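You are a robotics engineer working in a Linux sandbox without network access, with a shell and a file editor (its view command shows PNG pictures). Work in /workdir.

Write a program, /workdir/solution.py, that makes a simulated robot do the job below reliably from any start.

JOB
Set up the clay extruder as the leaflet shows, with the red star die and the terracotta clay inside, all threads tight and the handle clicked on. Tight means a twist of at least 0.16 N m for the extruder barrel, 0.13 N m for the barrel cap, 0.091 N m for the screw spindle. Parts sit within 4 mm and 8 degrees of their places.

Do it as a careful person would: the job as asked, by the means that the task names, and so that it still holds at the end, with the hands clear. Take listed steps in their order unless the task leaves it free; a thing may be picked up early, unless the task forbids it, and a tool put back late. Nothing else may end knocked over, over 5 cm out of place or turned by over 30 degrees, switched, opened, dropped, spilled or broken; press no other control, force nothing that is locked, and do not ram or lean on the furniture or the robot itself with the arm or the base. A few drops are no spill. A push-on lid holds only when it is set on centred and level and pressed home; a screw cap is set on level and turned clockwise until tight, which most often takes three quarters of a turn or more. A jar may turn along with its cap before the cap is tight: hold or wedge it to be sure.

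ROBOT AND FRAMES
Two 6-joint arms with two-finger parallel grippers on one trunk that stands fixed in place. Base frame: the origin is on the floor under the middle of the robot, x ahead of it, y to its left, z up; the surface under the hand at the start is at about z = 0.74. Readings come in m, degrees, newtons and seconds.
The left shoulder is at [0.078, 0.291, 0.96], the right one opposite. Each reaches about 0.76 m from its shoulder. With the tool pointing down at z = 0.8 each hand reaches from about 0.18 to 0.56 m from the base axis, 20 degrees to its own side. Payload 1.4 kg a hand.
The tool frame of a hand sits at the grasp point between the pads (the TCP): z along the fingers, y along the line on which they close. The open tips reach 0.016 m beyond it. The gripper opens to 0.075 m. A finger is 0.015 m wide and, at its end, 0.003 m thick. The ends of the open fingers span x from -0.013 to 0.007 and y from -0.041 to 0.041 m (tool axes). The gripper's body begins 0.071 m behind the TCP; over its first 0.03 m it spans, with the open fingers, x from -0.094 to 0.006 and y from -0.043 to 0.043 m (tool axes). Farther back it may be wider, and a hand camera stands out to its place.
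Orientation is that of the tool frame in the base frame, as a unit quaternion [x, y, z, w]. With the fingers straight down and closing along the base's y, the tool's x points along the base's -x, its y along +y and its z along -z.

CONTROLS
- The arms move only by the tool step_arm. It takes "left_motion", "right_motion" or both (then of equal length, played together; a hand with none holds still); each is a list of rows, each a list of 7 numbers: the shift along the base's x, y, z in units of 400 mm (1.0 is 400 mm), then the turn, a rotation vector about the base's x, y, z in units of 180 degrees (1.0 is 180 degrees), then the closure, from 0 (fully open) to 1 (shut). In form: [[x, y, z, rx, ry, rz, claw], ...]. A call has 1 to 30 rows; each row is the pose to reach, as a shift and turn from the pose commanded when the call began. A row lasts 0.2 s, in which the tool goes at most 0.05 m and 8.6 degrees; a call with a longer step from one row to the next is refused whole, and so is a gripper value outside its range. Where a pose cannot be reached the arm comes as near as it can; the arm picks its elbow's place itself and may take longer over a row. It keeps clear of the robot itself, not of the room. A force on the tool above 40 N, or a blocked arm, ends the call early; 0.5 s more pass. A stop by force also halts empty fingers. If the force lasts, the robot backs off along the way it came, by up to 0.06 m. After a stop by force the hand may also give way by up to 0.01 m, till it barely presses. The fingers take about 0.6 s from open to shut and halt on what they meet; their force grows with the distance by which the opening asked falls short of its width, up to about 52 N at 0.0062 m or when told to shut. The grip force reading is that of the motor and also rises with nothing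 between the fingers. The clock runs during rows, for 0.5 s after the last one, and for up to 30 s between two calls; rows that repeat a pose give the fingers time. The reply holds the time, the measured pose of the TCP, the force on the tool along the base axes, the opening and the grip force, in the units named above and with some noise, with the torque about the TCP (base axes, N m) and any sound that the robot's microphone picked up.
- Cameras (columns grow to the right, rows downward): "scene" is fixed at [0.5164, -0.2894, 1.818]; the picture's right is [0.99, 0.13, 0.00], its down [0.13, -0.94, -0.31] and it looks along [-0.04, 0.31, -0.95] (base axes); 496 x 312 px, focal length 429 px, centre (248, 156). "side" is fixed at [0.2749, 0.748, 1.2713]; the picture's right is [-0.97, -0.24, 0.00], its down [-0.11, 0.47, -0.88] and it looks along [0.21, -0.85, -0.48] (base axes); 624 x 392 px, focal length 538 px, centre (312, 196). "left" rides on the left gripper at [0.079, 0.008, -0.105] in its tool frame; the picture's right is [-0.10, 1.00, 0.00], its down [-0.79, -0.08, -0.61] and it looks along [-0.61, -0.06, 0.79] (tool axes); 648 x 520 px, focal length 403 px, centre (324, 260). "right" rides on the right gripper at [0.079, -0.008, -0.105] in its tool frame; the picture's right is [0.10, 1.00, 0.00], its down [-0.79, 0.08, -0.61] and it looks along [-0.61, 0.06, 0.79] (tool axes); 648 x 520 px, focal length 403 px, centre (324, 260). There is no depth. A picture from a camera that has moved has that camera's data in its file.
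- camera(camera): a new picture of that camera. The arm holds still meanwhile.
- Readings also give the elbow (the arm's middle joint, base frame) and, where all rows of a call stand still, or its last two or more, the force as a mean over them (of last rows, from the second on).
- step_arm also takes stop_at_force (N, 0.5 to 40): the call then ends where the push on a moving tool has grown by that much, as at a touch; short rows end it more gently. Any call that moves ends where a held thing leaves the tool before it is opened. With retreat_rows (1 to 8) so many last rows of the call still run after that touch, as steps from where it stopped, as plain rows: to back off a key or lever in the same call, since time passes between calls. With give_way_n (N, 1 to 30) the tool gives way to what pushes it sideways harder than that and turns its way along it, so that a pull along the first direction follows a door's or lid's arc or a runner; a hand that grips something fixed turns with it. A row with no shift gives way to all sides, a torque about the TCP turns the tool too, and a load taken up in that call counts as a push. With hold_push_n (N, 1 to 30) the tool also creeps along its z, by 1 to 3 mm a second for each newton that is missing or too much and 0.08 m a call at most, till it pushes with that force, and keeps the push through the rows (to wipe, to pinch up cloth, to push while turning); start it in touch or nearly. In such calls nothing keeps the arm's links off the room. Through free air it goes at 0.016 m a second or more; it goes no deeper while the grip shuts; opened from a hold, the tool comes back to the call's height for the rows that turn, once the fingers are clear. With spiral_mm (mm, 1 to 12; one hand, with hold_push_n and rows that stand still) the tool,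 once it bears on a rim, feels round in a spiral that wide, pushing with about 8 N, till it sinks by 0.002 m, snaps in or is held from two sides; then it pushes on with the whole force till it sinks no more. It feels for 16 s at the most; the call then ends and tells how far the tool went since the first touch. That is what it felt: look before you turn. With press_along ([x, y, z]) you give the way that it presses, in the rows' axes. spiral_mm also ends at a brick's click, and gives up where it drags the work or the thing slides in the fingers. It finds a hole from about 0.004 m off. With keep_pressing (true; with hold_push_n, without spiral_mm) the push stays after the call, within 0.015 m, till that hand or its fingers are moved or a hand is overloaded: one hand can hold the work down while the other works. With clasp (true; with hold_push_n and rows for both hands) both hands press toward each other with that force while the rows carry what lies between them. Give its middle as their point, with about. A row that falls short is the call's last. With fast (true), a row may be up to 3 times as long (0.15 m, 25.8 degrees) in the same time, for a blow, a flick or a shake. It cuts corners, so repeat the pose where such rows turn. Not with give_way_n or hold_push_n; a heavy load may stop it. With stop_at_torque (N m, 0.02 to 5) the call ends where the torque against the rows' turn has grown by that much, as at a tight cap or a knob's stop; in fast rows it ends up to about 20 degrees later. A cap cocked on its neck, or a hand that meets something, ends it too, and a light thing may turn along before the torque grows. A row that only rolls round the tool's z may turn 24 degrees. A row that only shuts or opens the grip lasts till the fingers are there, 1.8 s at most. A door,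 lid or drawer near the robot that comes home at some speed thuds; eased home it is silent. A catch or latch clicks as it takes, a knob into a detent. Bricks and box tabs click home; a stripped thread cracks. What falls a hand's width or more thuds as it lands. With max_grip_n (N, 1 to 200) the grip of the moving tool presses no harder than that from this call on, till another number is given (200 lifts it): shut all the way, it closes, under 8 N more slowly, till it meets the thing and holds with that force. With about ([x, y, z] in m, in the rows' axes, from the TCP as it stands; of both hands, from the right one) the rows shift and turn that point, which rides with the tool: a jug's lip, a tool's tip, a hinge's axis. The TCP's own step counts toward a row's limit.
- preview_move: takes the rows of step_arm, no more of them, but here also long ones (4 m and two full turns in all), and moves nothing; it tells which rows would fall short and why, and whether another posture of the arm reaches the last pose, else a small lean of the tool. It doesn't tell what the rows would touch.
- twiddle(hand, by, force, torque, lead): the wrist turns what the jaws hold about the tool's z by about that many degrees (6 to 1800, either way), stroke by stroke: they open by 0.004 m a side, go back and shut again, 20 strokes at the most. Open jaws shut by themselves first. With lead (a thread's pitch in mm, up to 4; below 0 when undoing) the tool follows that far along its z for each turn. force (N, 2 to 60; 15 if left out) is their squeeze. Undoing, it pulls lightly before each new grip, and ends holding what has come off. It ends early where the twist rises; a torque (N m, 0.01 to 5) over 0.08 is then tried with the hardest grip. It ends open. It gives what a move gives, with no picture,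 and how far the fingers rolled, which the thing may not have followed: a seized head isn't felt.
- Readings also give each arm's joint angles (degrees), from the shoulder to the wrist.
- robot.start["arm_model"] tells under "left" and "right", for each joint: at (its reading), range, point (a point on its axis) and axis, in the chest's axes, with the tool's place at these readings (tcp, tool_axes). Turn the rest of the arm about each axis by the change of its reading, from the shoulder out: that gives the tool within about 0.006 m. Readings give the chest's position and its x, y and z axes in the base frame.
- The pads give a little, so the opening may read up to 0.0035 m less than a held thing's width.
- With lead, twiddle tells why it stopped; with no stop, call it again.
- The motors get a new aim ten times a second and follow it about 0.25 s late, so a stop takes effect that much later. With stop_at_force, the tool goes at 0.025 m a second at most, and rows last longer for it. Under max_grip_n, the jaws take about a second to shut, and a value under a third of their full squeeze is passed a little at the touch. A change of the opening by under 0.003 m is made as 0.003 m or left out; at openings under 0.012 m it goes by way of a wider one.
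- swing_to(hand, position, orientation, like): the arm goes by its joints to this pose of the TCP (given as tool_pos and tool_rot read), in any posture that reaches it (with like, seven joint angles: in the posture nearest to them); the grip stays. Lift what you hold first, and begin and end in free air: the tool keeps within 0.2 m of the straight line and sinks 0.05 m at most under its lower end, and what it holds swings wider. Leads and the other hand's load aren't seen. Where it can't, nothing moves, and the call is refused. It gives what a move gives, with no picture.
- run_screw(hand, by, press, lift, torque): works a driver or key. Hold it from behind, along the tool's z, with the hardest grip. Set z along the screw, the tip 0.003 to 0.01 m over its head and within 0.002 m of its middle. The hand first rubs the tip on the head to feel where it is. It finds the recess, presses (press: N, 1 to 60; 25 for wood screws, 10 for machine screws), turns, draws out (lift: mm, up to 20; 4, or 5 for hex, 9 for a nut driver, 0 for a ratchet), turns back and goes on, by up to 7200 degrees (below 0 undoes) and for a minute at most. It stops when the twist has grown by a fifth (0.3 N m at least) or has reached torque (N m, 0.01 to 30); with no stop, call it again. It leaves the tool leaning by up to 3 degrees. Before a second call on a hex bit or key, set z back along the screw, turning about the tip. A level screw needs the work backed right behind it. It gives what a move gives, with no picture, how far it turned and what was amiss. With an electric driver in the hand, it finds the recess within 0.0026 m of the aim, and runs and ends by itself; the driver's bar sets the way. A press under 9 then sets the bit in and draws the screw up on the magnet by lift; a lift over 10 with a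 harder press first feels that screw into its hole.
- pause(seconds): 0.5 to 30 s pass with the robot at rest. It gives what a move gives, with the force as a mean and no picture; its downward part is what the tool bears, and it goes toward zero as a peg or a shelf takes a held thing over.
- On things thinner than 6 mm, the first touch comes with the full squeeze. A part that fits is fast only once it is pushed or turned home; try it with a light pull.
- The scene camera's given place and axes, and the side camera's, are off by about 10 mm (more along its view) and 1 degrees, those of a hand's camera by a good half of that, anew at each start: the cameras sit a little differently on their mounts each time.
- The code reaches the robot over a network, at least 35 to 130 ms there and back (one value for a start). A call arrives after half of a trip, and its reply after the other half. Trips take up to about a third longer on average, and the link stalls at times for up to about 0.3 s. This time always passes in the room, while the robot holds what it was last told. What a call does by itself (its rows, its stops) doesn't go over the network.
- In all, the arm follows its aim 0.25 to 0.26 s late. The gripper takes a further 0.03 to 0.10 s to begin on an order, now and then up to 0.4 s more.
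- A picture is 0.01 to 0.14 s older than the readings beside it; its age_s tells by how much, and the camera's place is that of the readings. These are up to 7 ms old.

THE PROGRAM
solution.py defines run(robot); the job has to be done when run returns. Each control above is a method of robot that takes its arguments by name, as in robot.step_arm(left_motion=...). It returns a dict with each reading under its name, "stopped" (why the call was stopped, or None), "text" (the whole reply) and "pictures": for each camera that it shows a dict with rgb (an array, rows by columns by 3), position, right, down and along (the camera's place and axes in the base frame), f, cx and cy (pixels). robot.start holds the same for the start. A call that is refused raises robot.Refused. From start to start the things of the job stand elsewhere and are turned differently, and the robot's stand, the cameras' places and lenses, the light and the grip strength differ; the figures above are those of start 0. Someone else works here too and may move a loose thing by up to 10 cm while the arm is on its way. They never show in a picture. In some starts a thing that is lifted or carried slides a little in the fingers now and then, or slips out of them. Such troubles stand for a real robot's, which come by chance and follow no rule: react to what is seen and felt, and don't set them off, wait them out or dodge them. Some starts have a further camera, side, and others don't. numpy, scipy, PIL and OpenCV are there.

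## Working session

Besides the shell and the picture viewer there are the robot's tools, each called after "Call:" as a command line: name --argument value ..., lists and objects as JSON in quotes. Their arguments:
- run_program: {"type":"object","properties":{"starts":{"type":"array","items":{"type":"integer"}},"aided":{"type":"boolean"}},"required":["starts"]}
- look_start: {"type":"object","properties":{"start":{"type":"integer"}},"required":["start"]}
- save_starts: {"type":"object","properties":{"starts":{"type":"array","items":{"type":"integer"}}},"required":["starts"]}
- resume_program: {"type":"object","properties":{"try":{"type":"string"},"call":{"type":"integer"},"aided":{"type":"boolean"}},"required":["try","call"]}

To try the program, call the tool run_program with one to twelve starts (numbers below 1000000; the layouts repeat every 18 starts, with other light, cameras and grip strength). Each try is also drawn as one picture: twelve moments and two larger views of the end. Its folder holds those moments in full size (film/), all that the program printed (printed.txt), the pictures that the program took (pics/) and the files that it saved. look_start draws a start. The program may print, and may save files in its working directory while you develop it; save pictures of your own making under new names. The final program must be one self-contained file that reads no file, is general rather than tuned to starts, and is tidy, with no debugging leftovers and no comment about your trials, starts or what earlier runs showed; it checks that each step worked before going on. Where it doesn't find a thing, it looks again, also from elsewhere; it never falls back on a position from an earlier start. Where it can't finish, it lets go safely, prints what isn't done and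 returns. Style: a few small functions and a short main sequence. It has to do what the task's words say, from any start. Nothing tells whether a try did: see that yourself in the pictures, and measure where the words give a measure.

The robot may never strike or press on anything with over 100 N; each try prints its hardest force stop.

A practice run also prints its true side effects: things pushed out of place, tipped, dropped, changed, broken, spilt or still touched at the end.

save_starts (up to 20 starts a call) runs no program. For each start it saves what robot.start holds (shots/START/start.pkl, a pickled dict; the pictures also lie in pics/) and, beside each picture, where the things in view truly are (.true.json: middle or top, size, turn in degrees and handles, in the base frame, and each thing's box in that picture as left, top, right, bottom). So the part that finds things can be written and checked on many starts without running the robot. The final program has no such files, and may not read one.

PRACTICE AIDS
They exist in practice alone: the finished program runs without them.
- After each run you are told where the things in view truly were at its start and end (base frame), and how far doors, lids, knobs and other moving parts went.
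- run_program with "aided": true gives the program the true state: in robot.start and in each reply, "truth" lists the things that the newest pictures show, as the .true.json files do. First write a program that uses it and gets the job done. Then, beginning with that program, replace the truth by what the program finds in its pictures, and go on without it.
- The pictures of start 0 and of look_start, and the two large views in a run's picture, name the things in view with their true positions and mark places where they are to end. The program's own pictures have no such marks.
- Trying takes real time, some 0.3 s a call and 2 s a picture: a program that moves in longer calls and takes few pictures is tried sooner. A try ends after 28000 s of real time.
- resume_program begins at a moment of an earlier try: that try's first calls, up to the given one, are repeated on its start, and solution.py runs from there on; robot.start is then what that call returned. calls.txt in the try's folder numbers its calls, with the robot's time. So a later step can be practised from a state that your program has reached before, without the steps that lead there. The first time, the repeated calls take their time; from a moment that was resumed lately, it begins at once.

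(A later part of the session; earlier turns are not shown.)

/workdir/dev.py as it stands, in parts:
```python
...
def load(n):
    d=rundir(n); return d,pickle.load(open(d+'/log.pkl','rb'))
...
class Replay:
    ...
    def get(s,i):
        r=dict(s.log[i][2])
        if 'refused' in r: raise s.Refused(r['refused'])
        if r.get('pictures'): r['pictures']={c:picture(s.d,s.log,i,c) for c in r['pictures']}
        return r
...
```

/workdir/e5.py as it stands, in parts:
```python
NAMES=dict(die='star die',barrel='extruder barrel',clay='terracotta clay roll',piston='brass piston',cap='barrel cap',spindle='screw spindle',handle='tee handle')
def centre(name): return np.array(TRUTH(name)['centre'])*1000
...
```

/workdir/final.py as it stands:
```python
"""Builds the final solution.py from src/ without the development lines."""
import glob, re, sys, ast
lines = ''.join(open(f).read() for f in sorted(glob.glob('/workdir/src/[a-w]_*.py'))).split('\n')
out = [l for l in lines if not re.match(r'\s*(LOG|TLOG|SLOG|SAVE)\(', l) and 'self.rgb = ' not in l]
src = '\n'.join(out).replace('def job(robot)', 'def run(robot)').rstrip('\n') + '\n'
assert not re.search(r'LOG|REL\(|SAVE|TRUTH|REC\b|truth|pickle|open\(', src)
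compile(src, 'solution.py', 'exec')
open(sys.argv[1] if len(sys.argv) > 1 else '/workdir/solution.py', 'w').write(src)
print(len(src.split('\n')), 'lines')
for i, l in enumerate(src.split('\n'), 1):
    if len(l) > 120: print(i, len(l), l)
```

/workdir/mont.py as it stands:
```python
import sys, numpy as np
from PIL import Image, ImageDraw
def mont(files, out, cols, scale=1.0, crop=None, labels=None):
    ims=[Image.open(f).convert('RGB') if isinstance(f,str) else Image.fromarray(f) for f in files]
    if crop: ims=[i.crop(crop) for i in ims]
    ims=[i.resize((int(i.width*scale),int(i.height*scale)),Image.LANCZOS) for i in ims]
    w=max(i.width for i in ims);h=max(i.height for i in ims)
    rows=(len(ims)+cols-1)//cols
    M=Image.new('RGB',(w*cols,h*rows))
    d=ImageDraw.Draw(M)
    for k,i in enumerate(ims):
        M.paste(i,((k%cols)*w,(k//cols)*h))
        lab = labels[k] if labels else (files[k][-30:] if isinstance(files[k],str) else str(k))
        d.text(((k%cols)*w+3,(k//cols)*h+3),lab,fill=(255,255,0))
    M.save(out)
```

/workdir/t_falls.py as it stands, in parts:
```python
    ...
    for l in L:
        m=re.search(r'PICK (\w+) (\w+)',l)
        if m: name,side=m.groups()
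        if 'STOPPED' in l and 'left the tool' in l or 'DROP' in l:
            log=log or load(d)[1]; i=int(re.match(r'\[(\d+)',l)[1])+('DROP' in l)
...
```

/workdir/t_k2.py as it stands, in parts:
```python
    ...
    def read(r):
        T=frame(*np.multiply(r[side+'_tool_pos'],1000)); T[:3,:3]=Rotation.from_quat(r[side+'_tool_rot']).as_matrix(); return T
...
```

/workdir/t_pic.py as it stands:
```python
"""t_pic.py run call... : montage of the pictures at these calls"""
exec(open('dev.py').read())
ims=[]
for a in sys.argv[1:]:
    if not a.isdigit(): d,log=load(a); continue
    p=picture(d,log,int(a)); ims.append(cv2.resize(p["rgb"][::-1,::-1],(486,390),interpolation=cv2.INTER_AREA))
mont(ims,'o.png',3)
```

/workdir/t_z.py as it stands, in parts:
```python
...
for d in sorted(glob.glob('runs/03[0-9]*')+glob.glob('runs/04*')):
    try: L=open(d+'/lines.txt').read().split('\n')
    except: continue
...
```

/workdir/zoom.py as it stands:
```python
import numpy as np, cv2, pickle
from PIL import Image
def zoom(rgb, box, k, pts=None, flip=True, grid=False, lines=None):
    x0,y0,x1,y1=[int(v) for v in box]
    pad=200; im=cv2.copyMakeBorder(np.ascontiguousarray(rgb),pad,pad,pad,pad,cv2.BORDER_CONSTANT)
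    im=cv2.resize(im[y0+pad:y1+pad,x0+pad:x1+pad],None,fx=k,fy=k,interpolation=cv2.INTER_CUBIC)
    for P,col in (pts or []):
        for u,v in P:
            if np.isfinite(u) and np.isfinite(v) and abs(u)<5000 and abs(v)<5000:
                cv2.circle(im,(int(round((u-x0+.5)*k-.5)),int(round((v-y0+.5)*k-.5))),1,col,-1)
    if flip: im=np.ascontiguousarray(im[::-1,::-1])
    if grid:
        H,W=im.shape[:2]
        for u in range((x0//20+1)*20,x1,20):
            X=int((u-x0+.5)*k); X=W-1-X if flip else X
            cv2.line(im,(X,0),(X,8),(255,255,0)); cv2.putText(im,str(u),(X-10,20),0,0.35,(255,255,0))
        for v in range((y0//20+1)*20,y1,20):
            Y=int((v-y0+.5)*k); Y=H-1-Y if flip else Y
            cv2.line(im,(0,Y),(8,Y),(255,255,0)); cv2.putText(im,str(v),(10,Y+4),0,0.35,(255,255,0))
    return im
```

```bash
cd /workdir; export OMP_NUM_THREADS=1; cat > t_chk.py <<'EOF'
exec(open('dev.py').read()); import re
NAMES=dict(die='star die',barrel='extruder barrel',clay='terracotta clay roll',piston='brass piston',cap='barrel cap',spindle='screw spindle',handle='tee handle')
for d in sorted(glob.glob('runs/'+sys.argv[1]+'*')):
    L=open(d+'/lines.txt').read().split('\n'); log=load(d)[1]; out=[]; name=None; mz=[]; tw=[]
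    for l in L:
        i=int(re.match(r'\[(\d+)',l)[1]) if l.startswith('[') else 0
        m=re.search(r'PICK (\w+)',l); name=m[1] if m else name
        m=re.search(r'SETBACK the (\w+) is not where',l)
        if m and m[1] in NAMES:
            tr=lambda rng:next((np.array(t['centre'])*1000 for j in rng for t in log[j][2].get('truth') or [] if t['name']==NAMES[m[1]]),None)
            k=max(j for j in range(1,i) if log[j][0]=='camera' and any(t['name']==NAMES[m[1]] for t in log[j][2].get('truth') or []) and j<70)
            out.append(f"{m[1]} moved {norm(tr(range(i+4,len(log)))-tr([k])):.0f}")
        m=re.search(r'probe.*Mz (\S+)',l)
        if m: mz.append(float(m[1]))
        m=re.search(r'\] stroke (\S+) (\S+)',l)
        if m:
            if float(m[1])>=.35: tw.append(f"{name[:3]} {max(mz)-float(m[2]):.2f}")
            mz=[]
        if 'STOPPED' in l and 'left the tool' not in l: out.append(name+': '+l.split('STOPPED')[1][:70])
    heard=[re.sub(r'\s+',' ',x)[:50] for _,_,r in log for x in r.get('text','').split('\n') if 'crack' in x or 'leant' in x]
    print(d[5:],'| twist',*tw,'|',*out,'|',*heard)
EOF
python3 t_chk.py 039
```

```text
039_start189 | twist bar 0.32 cap 0.34 spi 0.64 | spindle moved 0 |
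039_start190 | twist bar 0.29 cap 0.25 spi 0.27 | |
039_start191 | twist bar 0.28 cap 0.26 spi 0.26 | |
039_start192 | twist bar 0.30 cap 0.25 spi 0.33 | cap moved 73 |
039_start193 | twist bar 0.31 cap 0.27 spi 0.34 | piston moved 76 |
039_start194 | twist bar 0.30 cap 0.26 spi 0.25 | die moved 97 spindle moved 153 |
039_start195 | twist bar 0.61 cap 0.24 spi 0.21 | spindle moved 343 |
039_start196 | twist bar 0.31 cap 0.25 spi 0.25 | piston moved 60 |
039_start197 | twist bar 0.29 cap 0.21 spi 0.20 | |
039_start198 | twist bar 0.30 cap 0.24 spi 0.20 | |
039_start199 | twist bar 0.28 cap 0.27 spi 0.25 | cap moved 68 |
039_start200 | twist bar 0.29 cap 0.23 spi 0.29 | die moved 95 |
```

```bash
cd /workdir; for s in 189 194 195; do echo == $s; grep -v "missed\|settle\|travel" runs/039_start$s/lines.txt | sed -n '/PICK spindle/,/SETBACK the spindle/p' | head -24 | cut -c1-170; grep -A60 "SETBACK the spindle" runs/039_start$s/lines.txt | grep "find spindle" | head -1 | cut -c1-150; grep "TRUTH spindle" runs/039_start$s/lines.txt | head -5 | cut -c1-150; done
```

```text
== 189
[413] PICK spindle left 0.23 140 Hold(x=0, z=15, width=7.6, twist=50, roll=0) 32 t 805.0
[416] confirm spindle 0.29 0.53 [691. 160. 752.]
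[416] confirm spindle 0.24 0.55 [686. 172. 753.]
[416] SETBACK the spindle is not where it was 
[445] PICK spindle left 0.31 135 Hold(x=0, z=15, width=7.6, twist=50, roll=0) 40 t 857.7
[447] confirm spindle 0.36 0.58 [685. 177. 753.]
[447] confirm spindle 0.3 0.7 [684. 178. 753.]
[447]    TRUTH spindle [687. 167. 753.] 103.0 90 model [683.8 178.4 753.3]
[447]   pregrasp [ 4.7  9.9  0.1  0.  -0.  -2.8]
[452]   miss [ 0.2  0.4 -0.3 -1.   0.1  0.1]
[453]   gap 6.4
[455]   fit spindle [0.6, 0.81] [-3.3  3.7  2.   1.   1.2 -0.2]
[455]    TRUTH spindle [699. 175. 795.] 50.0 92 model [689.  191.5 796.3]
[457]   fit spindle [0.64, 0.5, 0.67, 0.42, 0.64, 0.63, 0.47] [ 1.1  0.5  1.6 -0.2  0.4  0.8]
[460]   laid [ 2.6 -3.3 -0.5 -0.4 -0.3 -0.2] [-2.6, 3.2, 1.7]
[462] PICK spindle left 0.88 75 Hold(x=0, z=59, width=26, twist=0, roll=0) 43 t 915.2
[464] confirm spindle 0.67 0.69 [411. 161. 754.]
[464] confirm spindle 0.66 0.69 [411. 161. 754.]
[464]    TRUTH spindle [417. 154. 753.] 119.0 90 model [411.  160.7 754. ]
[464]   pregrasp [10.9  0.9  0.8 -0.   0.  -0.4]
[468]   miss [-0.9  0.   0.9  0.4  0.4  0.5]
[469]   gap 25.3
[471]   fit spindle [0.75, 0.31, 0.38, 0.76, 0.76, 0.5, 0.71] [-0.5  1.4  1.6 -0.1  0.2 -1.3]
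[471]    TRUTH spindle [420. 154. 794.] 118.0 89 model [413.9 161.9 796.9]
[445] find spindle [(0.61, 681, 169, -0.0), (0.6, 680, 177, -0.0), (0.58, 686, 174, -0.0), (0.27, 223, 13, -0.0), (0.25, 227, 226, 0.0)]
[447]    TRUTH spindle [687. 167. 753.] 103.0 90 model [683.8 178.4 753.3]
[455]    TRUTH spindle [699. 175. 795.] 50.0 92 model [689.  191.5 796.3]
[464]    TRUTH spindle [417. 154. 753.] 119.0 90 model [411.  160.7 754. ]
[471]    TRUTH spindle [420. 154. 794.] 118.0 89 model [413.9 161.9 796.9]
[475]    TRUTH spindle [ -2.5  -2.  174.5] 57.0 2 stand [563. 100.] -90.0
== 194
[555] PICK spindle right 0.99 90 Hold(x=0, z=59, width=26, twist=0, roll=0) 43 t 916.8
[558] confirm spindle 0.54 0.49 [ 461. -177.  753.]
[558] confirm spindle 0.55 0.45 [ 460. -177.  753.]
[558]    TRUTH spindle [ 464. -177.  753.] -142.0 90 model [ 460.5 -177.   752.6]
[558]   pregrasp [-9.6 -3.4 -0.6 -0.   0.  -2.4]
[563]   miss [ 0.1  0.4 -1.3 -0.1  0.1  0.5]
[564]   gap 26.0
[566]   fit spindle [0.73, 0.54, 0.21, 0.73, 0.72, 0.58, 0.67] [-0.4 -1.3  2.3 -1.3  1.6  0.6]
[566]    TRUTH spindle [ 462. -177.  797.] 126.0 90 model [ 458.7 -177.8  797.5]
[568]   fit spindle [0.68, 0.38, 0.52, 0.68, 0.53, 0.7, 0.7] [-0.7 -0.2  0.4  0.5 -0.3 -0.4]
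[571]   laid [-0.8 -1.2  1.2 -0.3  0.2 -0. ] [0.0, 0.6, 6.0]
[573] PICK spindle left 0.85 75 Hold(x=0, z=59, width=26, twist=0, roll=0) 43 t 1105.3
[576] confirm spindle 0.22 0.15 [387. -58. 753.]
[576] confirm spindle 0.16 0.43 [397. -55. 753.]
[576] SETBACK the spindle is not where it was 
[607] PICK spindle left 0.92 60 Hold(x=0, z=59, width=26, twist=0, roll=0) 43 t 1176.3
[609] confirm spindle 0.59 0.5 [364. -61. 752.]
[609] confirm spindle 0.62 0.46 [364. -60. 751.]
[609]    TRUTH spindle [366. -59. 754.] -30.0 90 model [363.8 -61.  752.3]
[609]   pregrasp [-0.6 -1.2 -0.5  0.  -0.  -0.5]
[616]   miss [ 0.6 -0.6  0.5 -0.6  0.9 -0.3]
[617]   gap 25.7
[619]   fit spindle [0.64, 0.46, 0.7, 0.66, 0.79, 0.64, 0.55] [ 2.1  3.  -7.3  1.  -0.6  0.4]
[619]    TRUTH spindle [366. -54. 793.] -18.0 88 model [365.5 -54.1 786.2]
[558]    TRUTH spindle [ 464. -177.  753.] -142.0 90 model [ 460.5 -177.   752.6]
[566]    TRUTH spindle [ 462. -177.  797.] 126.0 90 model [ 458.7 -177.8  797.5]
[609]    TRUTH spindle [366. -59. 754.] -30.0 90 model [363.8 -61.  752.3]
[619]    TRUTH spindle [366. -54. 793.] -18.0 88 model [365.5 -54.1 786.2]
[623]    TRUTH spindle [-12.5   3.  171.5] 8.0 4 stand [512. 150.] -90.0
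== 195
[383] PICK spindle left 1.0 -105 Hold(x=0, z=59, width=26, twist=0, roll=0) 43 t 755.9
[386] confirm spindle 0.6 0.74 [368. 379. 754.]
[386] confirm spindle 0.6 0.81 [368. 379. 754.]
[386]    TRUTH spindle [375. 380. 753.] 23.0 90 model [367.6 379.4 754.2]
[386]   pregrasp [-2.8 -2.1  1.1 -0.   0.  -0.4]
[390]   miss [-0.2 -0.3  1.7 -0.1  0.1 -0.1]
[391]   gap 26.0
[393]   fit spindle [0.6, 0.38, 0.46, 0.6, 0.72, 0.61, 0.61] [ 1.9  1.2 -2.4  1.1 -2.6  0.3]
[393]    TRUTH spindle [378. 380. 794.] -167.0 91 model [373.1 381.4 791.1]
[395]   fit spindle [0.6, 0.37, 0.4, 0.6, 0.7, 0.56, 0.62] [ 0.6  0.6 -1.2  0.1 -0.2  0.1]
[398]   laid [ 0.9 -0.  -3.6 -0.1 -0.1 -0.2] [-1.6, 0.9, 0.9]
[400] PICK spindle left 0.92 50 Hold(x=0, z=59, width=26, twist=0, roll=0) 43 t 798.4
[403] confirm spindle 0.03 0.0 [374.  99. 753.]
[403] confirm spindle 0.18 0.36 [392.  51. 753.]
[403] SETBACK the spindle is not where it was 
[432] PICK spindle left 0.92 50 Hold(x=0, z=59, width=26, twist=0, roll=0) 43 t 838.7
[434] confirm spindle 0.56 0.6 [420.  37. 753.]
[434] confirm spindle 0.54 0.51 [420.  38. 753.]
[434]    TRUTH spindle [426.  41. 754.] 120.0 90 model [419.9  37.5 752.7]
[434]   pregrasp [-3.3  0.8 -0.3  0.  -0.   0.1]
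[436]   miss [-0.1  0.8  0.7 -0.1  0.   0.1]
[437]   gap 25.8
[439]   fit spindle [0.91] [-0.3  1.   0.4  1.1 -1.9  0.5]
[439]    TRUTH spindle [425.  43. 790.] 121.0 90 model [418.7  39.4 789.6]
[386]    TRUTH spindle [375. 380. 753.] 23.0 90 model [367.6 379.4 754.2]
[393]    TRUTH spindle [378. 380. 794.] -167.0 91 model [373.1 381.4 791.1]
[434]    TRUTH spindle [426.  41. 754.] 120.0 90 model [419.9  37.5 752.7]
[439]    TRUTH spindle [425.  43. 790.] 121.0 90 model [418.7  39.4 789.6]
[443]    TRUTH spindle [ -9.5  -3.  173.5] 20.0 1 stand [513. 250.] -90.0
```

```bash
cd /workdir; export OMP_NUM_THREADS=1; cat > t_tr.py <<'EOF'
exec(open('dev.py').read())
d,log=load(glob.glob('runs/'+sys.argv[1])[0]); name=sys.argv[2]
for i in range(int(sys.argv[3]),int(sys.argv[4])):
    n,k,r=log[i]; t=next((t for t in r.get('truth') or [] if t['name']==name),None); s='left' if 'left_motion' in k else 'right' if 'right_motion' in k else None
    print(i,n,s or k.get('camera',''),r.get('t'),s and len(k[s+'_motion']),s and (np.array(r[s+'_tool_pos'])*1000).round(),s and r[s+'_finger_gap'],t and n=='camera' and ((np.array(t['centre'])*1000).round(),t['yaw'],t['tilt']),[x for x in r.get('text','').split('\n') if 'heard' in x or 'sound' in x])
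EOF
python3 t_tr.py 039_start194 'screw spindle' 564 584; python3 t_tr.py 039_start195 'screw spindle' 393 416;  python3 t_pic.py 039_start195 395 403; cp o.png o1.png;  python3 t_pic.py 039_start194 568 576; python3 -c "
from mont import mont
mont(['o1.png','o.png'],'o2.png',1,0.8,labels=['',''])"
```

```text
564 step_arm right 1118.8 2 [ 482. -162.  762.] 0.026 False []
565 step_arm right 1120.9 7 [ 480. -162.  806.] 0.026 False []
566 camera right None None None None (array([ 462., -177.,  797.]), 126.0, 90) []
567 step_arm right 1123.6 7 [414. -57. 804.] 0.026 False []
568 camera right None None None None (array([400., -78., 792.]), -137.0, 88) []
569 step_arm right 1125.8 6 [416. -59. 769.] 0.026 False []
570 step_arm right 1127.5 5 [417. -59. 763.] 0.026 False []
571 step_arm right 1128.9 4 [417. -59. 763.] 0.026 False []
572 step_arm right 1130.5 4 [417. -60. 764.] 0.043 False []
573 step_arm right 1132.3 6 [420. -58. 813.] 0.0429 False []
574 step_arm right 1136.4 15 [ 271. -401.  985.] 0.0429 False []
575 step_arm left 1142.2 22 [407. -66. 807.] 0.0426 False []
576 camera left None None None None (array([366., -59., 754.]), -30.0, 90) []
577 step_arm right 1144.0 2 [ 271. -400.  985.] 0.0599 False []
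578 step_arm right 1145.7 5 [ 271. -400.  998.] 0.0599 False []
579 step_arm left 1146.9 2 [411. -67. 811.] 0.0597 False []
580 step_arm left 1148.9 7 [415. -61. 857.] 0.0597 False []
581 step_arm left 1154.2 21 [269. 399. 980.] 0.0597 False []
582 step_arm left 1156.4 7 [240. 368. 940.] 0.0747 False []
583 camera left None None None None (array([366., -59., 754.]), -30.0, 90) []
393 camera left None None None None (array([378., 380., 794.]), -167.0, 91) []
394 step_arm left 790.1 21 [385.  68. 809.] 0.026 False []
395 camera left None None None None (array([402.,  82., 795.]), 12.0, 87) []
396 step_arm left 792.1 5 [386.  66. 778.] 0.026 False []
397 step_arm left 793.6 4 [389.  66. 772.] 0.026 False []
398 step_arm left 795.0 4 [387.  67. 768.] 0.026 False []
399 step_arm left 796.6 4 [388.  66. 769.] 0.0428 False []
400 step_arm left 798.4 6 [387.  65. 817.] 0.0428 False []
401 step_arm left 806.3 30 [379.  65. 807.] 0.0428 False []
402 step_arm left 807.5 3 [380.  60. 808.] 0.0428 False []
403 camera left None None None None (array([426.,  41., 754.]), 120.0, 90) []
404 step_arm left 809.3 2 [380.  60. 808.] 0.0599 False []
405 step_arm left 811.4 7 [366.  53. 850.] 0.0599 False []
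406 step_arm left 817.0 24 [269. 397. 980.] 0.0599 False []
407 step_arm left 819.2 7 [240. 371. 942.] 0.075 False []
408 camera left None None None None (array([426.,  41., 754.]), 120.0, 90) []
409 step_arm left 821.3 7 [274. 370. 979.] 0.075 False []
410 camera left None None None None (array([426.,  41., 754.]), 120.0, 90) []
411 step_arm left 823.4 7 [ 307.  370. 1016.] 0.075 False []
412 camera left None None None None (array([426.,  41., 754.]), 120.0, 90) []
413 step_arm left 825.6 7 [ 344.  371. 1051.] 0.075 False []
414 camera left None None None None (array([426.,  41., 754.]), 120.0, 90) []
415 step_arm left 828.9 13 [231.  65. 942.] 0.075 False []
```

View /workdir/o2.png

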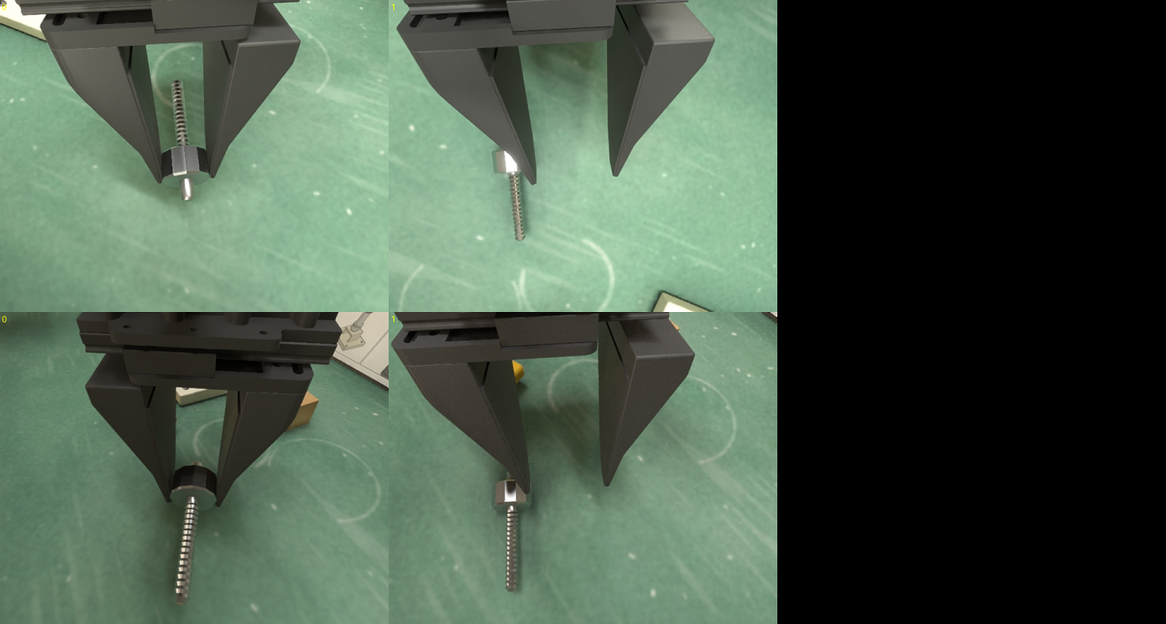

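```bash
cd /workdir; export OMP_NUM_THREADS=1; cat > t_roll.py <<'EOF'
exec(open('dev.py').read()); import re
NAMES=dict(die='star die',barrel='extruder barrel',clay='terracotta clay roll',piston='brass piston',cap='barrel cap',spindle='screw spindle',handle='tee handle')
R=collections.defaultdict(list)
for d in sorted(glob.glob('runs/03[024589]*')):
    if not os.path.exists(d+'/lines.txt'): continue
    L=open(d+'/lines.txt').read().split('\n'); log=load(d)[1]
    for l in L:
        m=re.search(r'PICK (\w+) (\w+) \S+ (\S+) Hold\(x=\S+ z=(\S+),',l)
        if m: name,side,pitch,hz=m.groups()
        if '  laid' in l:
            i=int(re.match(r'\[(\d+)',l)[1])
            tr=lambda rng:next((t for j in rng if log[j][0]=='camera' for t in log[j][2].get('truth') or [] if t['name']==NAMES[name]),None)
            a,b=tr(range(i,0,-1)),tr(range(i,len(log)))
            if a and b:
                dd=(np.array(b['centre'])-a['centre'])[:2]*1000; R[name].append(round(norm(dd)))
                if name=='spindle': print(d[5:],side,pitch,hz,'shift',round(norm(dd)),'tilt',a['tilt'],b['tilt'],l.split('laid')[1])
for k,v in R.items(): print(k,len(v),sorted(v)[len(v)//2],sorted(v)[-8:])
EOF
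python3 t_roll.py > /tmp/roll.txt; tail -6 /tmp/roll.txt; grep shift /tmp/roll.txt | sort -k6,6n | cut -c1-130 | awk 'NR%4==0 || $6>14'
```

```text
barrel 48 5 [10, 10, 11, 12, 14, 16, 17, 22]
cap 20 7 [8, 8, 9, 10, 11, 12, 34, 100]
spindle 43 9 [30, 31, 39, 41, 43, 43, 44, 48]
handle 8 6 [1, 4, 4, 5, 6, 6, 7, 7]
piston 11 8 [6, 7, 8, 9, 9, 14, 20, 20]
die 1 5 [5]
034_start175 left 75 59 shift 3 tilt 90 90  [-1.3 -1.1 -2.6 -0.2 -0.3  0.2] [-3.0, 3.1, 2.9]
035_start187 left -45 59 shift 4 tilt 96 90  [ 3.4  0.3  1.   0.1 -0.7  0.4] [-3.4, 1.3, 5.8]
034_start169 left -45 59 shift 6 tilt 94 90  [-1.2  0.2  1.2 -0.   0.3  0.2] [0.3, 1.5, 6.8]
039_start197 left -60 59 shift 6 tilt 88 90  [ 0.4 -2.1 -0.8 -0.2 -0.  -0.7] [0.6, -1.0, 4.4]
032_start144 right 90 59 shift 9 tilt 90 90  [-0.   0.   3.2  0.1 -0.1 -0.1] [-0.9, 1.4, 6.5]
039_start196 right 120 59 shift 9 tilt 87 90  [ 1.3  1.1  1.8  0.3 -0.2  0.2] [-0.2, 2.6, 6.9]
035_start181 right 135 15 shift 11 tilt 94 90  [ 2.3  2.  -0.6  0.6 -0.3  0.6] [-2.4, 0.3, 5.5]
039_start198 right 90 59 shift 13 tilt 88 90  [-1.4 -1.2  2.7 -0.1  0.6 -0.2] [-7.0, -6.6, 4.6]
030_start133 left -45 59 shift 18 tilt 94 90  [ 0.4 -0.9  1.3 -0.1  0.2  0.3] [-2.7, 2.0, 7.1]
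035_start183 left -90 59 shift 27 tilt 88 90  [-1.5  1.8 -0.9  0.3  0.   0.4] [0.1, 1.7, 6.3]
035_start180 right 90 59 shift 30 tilt 89 90  [ 1.1 -0.2  2.6  0.4 -0.3  0.2] [-0.1, 0.9, 6.3]
039_start191 left -75 59 shift 31 tilt 91 90  [ 0.   0.7 -0.6  0.3  0.  -0.5] [-0.6, 0.7, 5.9]
039_start194 right 90 59 shift 39 tilt 88 90  [-0.8 -1.2  1.2 -0.3  0.2 -0. ] [0.0, 0.6, 6.0]
034_start173 left -75 59 shift 41 tilt 90 90  [-0.6 -0.1 -2.5  0.   0.1 -0.6] [0.9, -1.7, 5.3]
030_start134 left 120 59 shift 43 tilt 92 90  [-1.2  0.9  0.6 -0.1  0.3  0.2] [-6.0, 1.3, 5.7]
030_start142 left -90 59 shift 43 tilt 90 90  [-0.5  0.6 -1.8 -0.   0.3  0.1] [-0.5, -0.1, 3.4]
034_start176 right 90 59 shift 44 tilt 89 90  [-1.2 -0.1  2.2 -0.   0.2  0.1] [-0.6, 1.1, 6.5]
039_start195 left -105 59 shift 48 tilt 87 90  [ 0.9 -0.  -3.6 -0.1 -0.1 -0.2] [-1.6, 0.9, 0.9]
```

```bash
cd /workdir; cp -r src bak/src_0400; python3 final.py && python3 unused.py solution.py && cp solution.py bak/final_0400.py; diff bak/final_0135.py solution.py; grep -n "#" solution.py | grep -v "# ----" ; OMP_NUM_THREADS=1 timeout 400 python3 sim.py 3 2>&1 | tail -2
```

```text
1646 lines
undefined []
892a893
> STOP_WORTH = 0.01
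912a914
> @functools.cache
981a984,992
> def convenience(cell, part, pose, room, suits, stop):
>     """How good a place to lay the part in this is. With stop, a place on the way to a better one counts a little."""
>     worth, middle = building_grasp(cell, part, pose, room, suits, True).mark, apply(pose, (0, 0, part.height / 2))
>     if stop and not worth and norm(middle - part.middle) > 50:
>         ways = sum(len(grasps(arm, part, pose, room, grips(part), True)) for arm in (cell.left, cell.right))
>         worth = STOP_WORTH * min(ways / 60, 1)
>     return worth * min(1, (middle[0] - cell.edge) / (100 + 90 * abs(pose[1, 2])))   # lest it roll off the table
> 
> 
988c999
<     spots.sort(key=lambda spot: norm(np.subtract(spot, (370, part.middle[1] / 2 + 30))) / 6 - spare[spot])
---
>     spots.sort(key=lambda spot: norm(np.subtract(spot, (cell.edge + 175, part.middle[1] / 2 + 30))) / 6 - spare[spot])
991c1002
<     for spot in [spot for spot in spots if spare[spot] > 20][:14]:
---
>     for spot in [spot for spot in spots if spare[spot] > 20][:18]:
993,994c1004
<             then = building_grasp(cell, part, pose, room, suits, True).mark
<             then = then or 0.01 * (math.dist(spot, part.middle[:2]) > 50)   # a stop on the way to a better place
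---
>             then = convenience(cell, part, pose, room, suits, best[0] < STOP_WORTH * ideal)
1012c1022
<         self.clutter, self.top = np.zeros((0, 3)), 65.9
---
>         self.clutter, self.edge, self.top = np.zeros((0, 3)), None, 65.9
1120c1130,1137
< def find_clutter(views, known):
---
> def find_edge(views):
>     """The x at which the table's green begins."""
>     seen, covered = np.sum([[overhead(view, image * view.clear_of([], 8), 0) for image in (1, view.off_green)]
>                             for view in views], (0, 3))
>     return SPOTS[np.argmax(covered < 0.5 * seen), 0, 0]
> 
> 
> def find_clutter(views, known, edge):
1124c1141
<     filled, layers = True, []
---
>     filled, layers = SPOTS[..., 0] > edge + 12, []
1169c1186,1187
<     cell.clutter = find_clutter(views, known)
---
>     cell.edge = find_edge(views)
>     cell.clutter = find_clutter(views, known, cell.edge)
1600c1618
<     for attempt in range(8):
---
>     for attempt in range(10):
159:FRICTION = np.array([0.45, 1.2, 1.0, 1.05, 0.9, 0.9])     # by which a moving link trails its aim
161:STIFFNESS = np.array([1.4, 1.4, 1.4, 0.7, 0.175, 0.175])    # N m for each degree
697:# Tints: the ranges of coolness, warmth and lightness, as measured against the table.
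702:# twist: by how much a squeeze there can turn the part; roll: 90 if the fingers close along the part's z
704:Thread = collections.namedtuple("Thread", "lead pitch hold twist")   # pitch, hold: of the grasp; twist: tight, in N m
724:        self.even, self.fallen = len(solids) == 1, False   # even: the outline is the same at both ends
892:RISE = 45.0   # a part is approached from this far above
895:Grasp = collections.namedtuple("Grasp", "mark pitch hold gap pose")   # pose: of the part, once it is squeezed
990:    return worth * min(1, (middle[0] - cell.edge) / (100 + 90 * abs(pose[1, 2])))   # lest it roll off the table
1058:KIT_SPREAD = 480.0   # the parts are sought this far round the stand
1344:PUSH = 8.0   # N; bearing down keeps the loose stand from turning along
1626:        except Exception as trouble:   # a setback, a refused call or a fit that had nothing to go by
The extruder is set up.
layout 3 calls 432 pics 133 sim 1047 real 122 [('die', 0, 0, 62), ('bar', 0, 0, 57), ('cla', 0, 0, 75), ('pis', 0, 0, 125), ('cap', 0, 0, 142), ('spi', 0, 0, 148), ('han', 0, 0, 216)]
```

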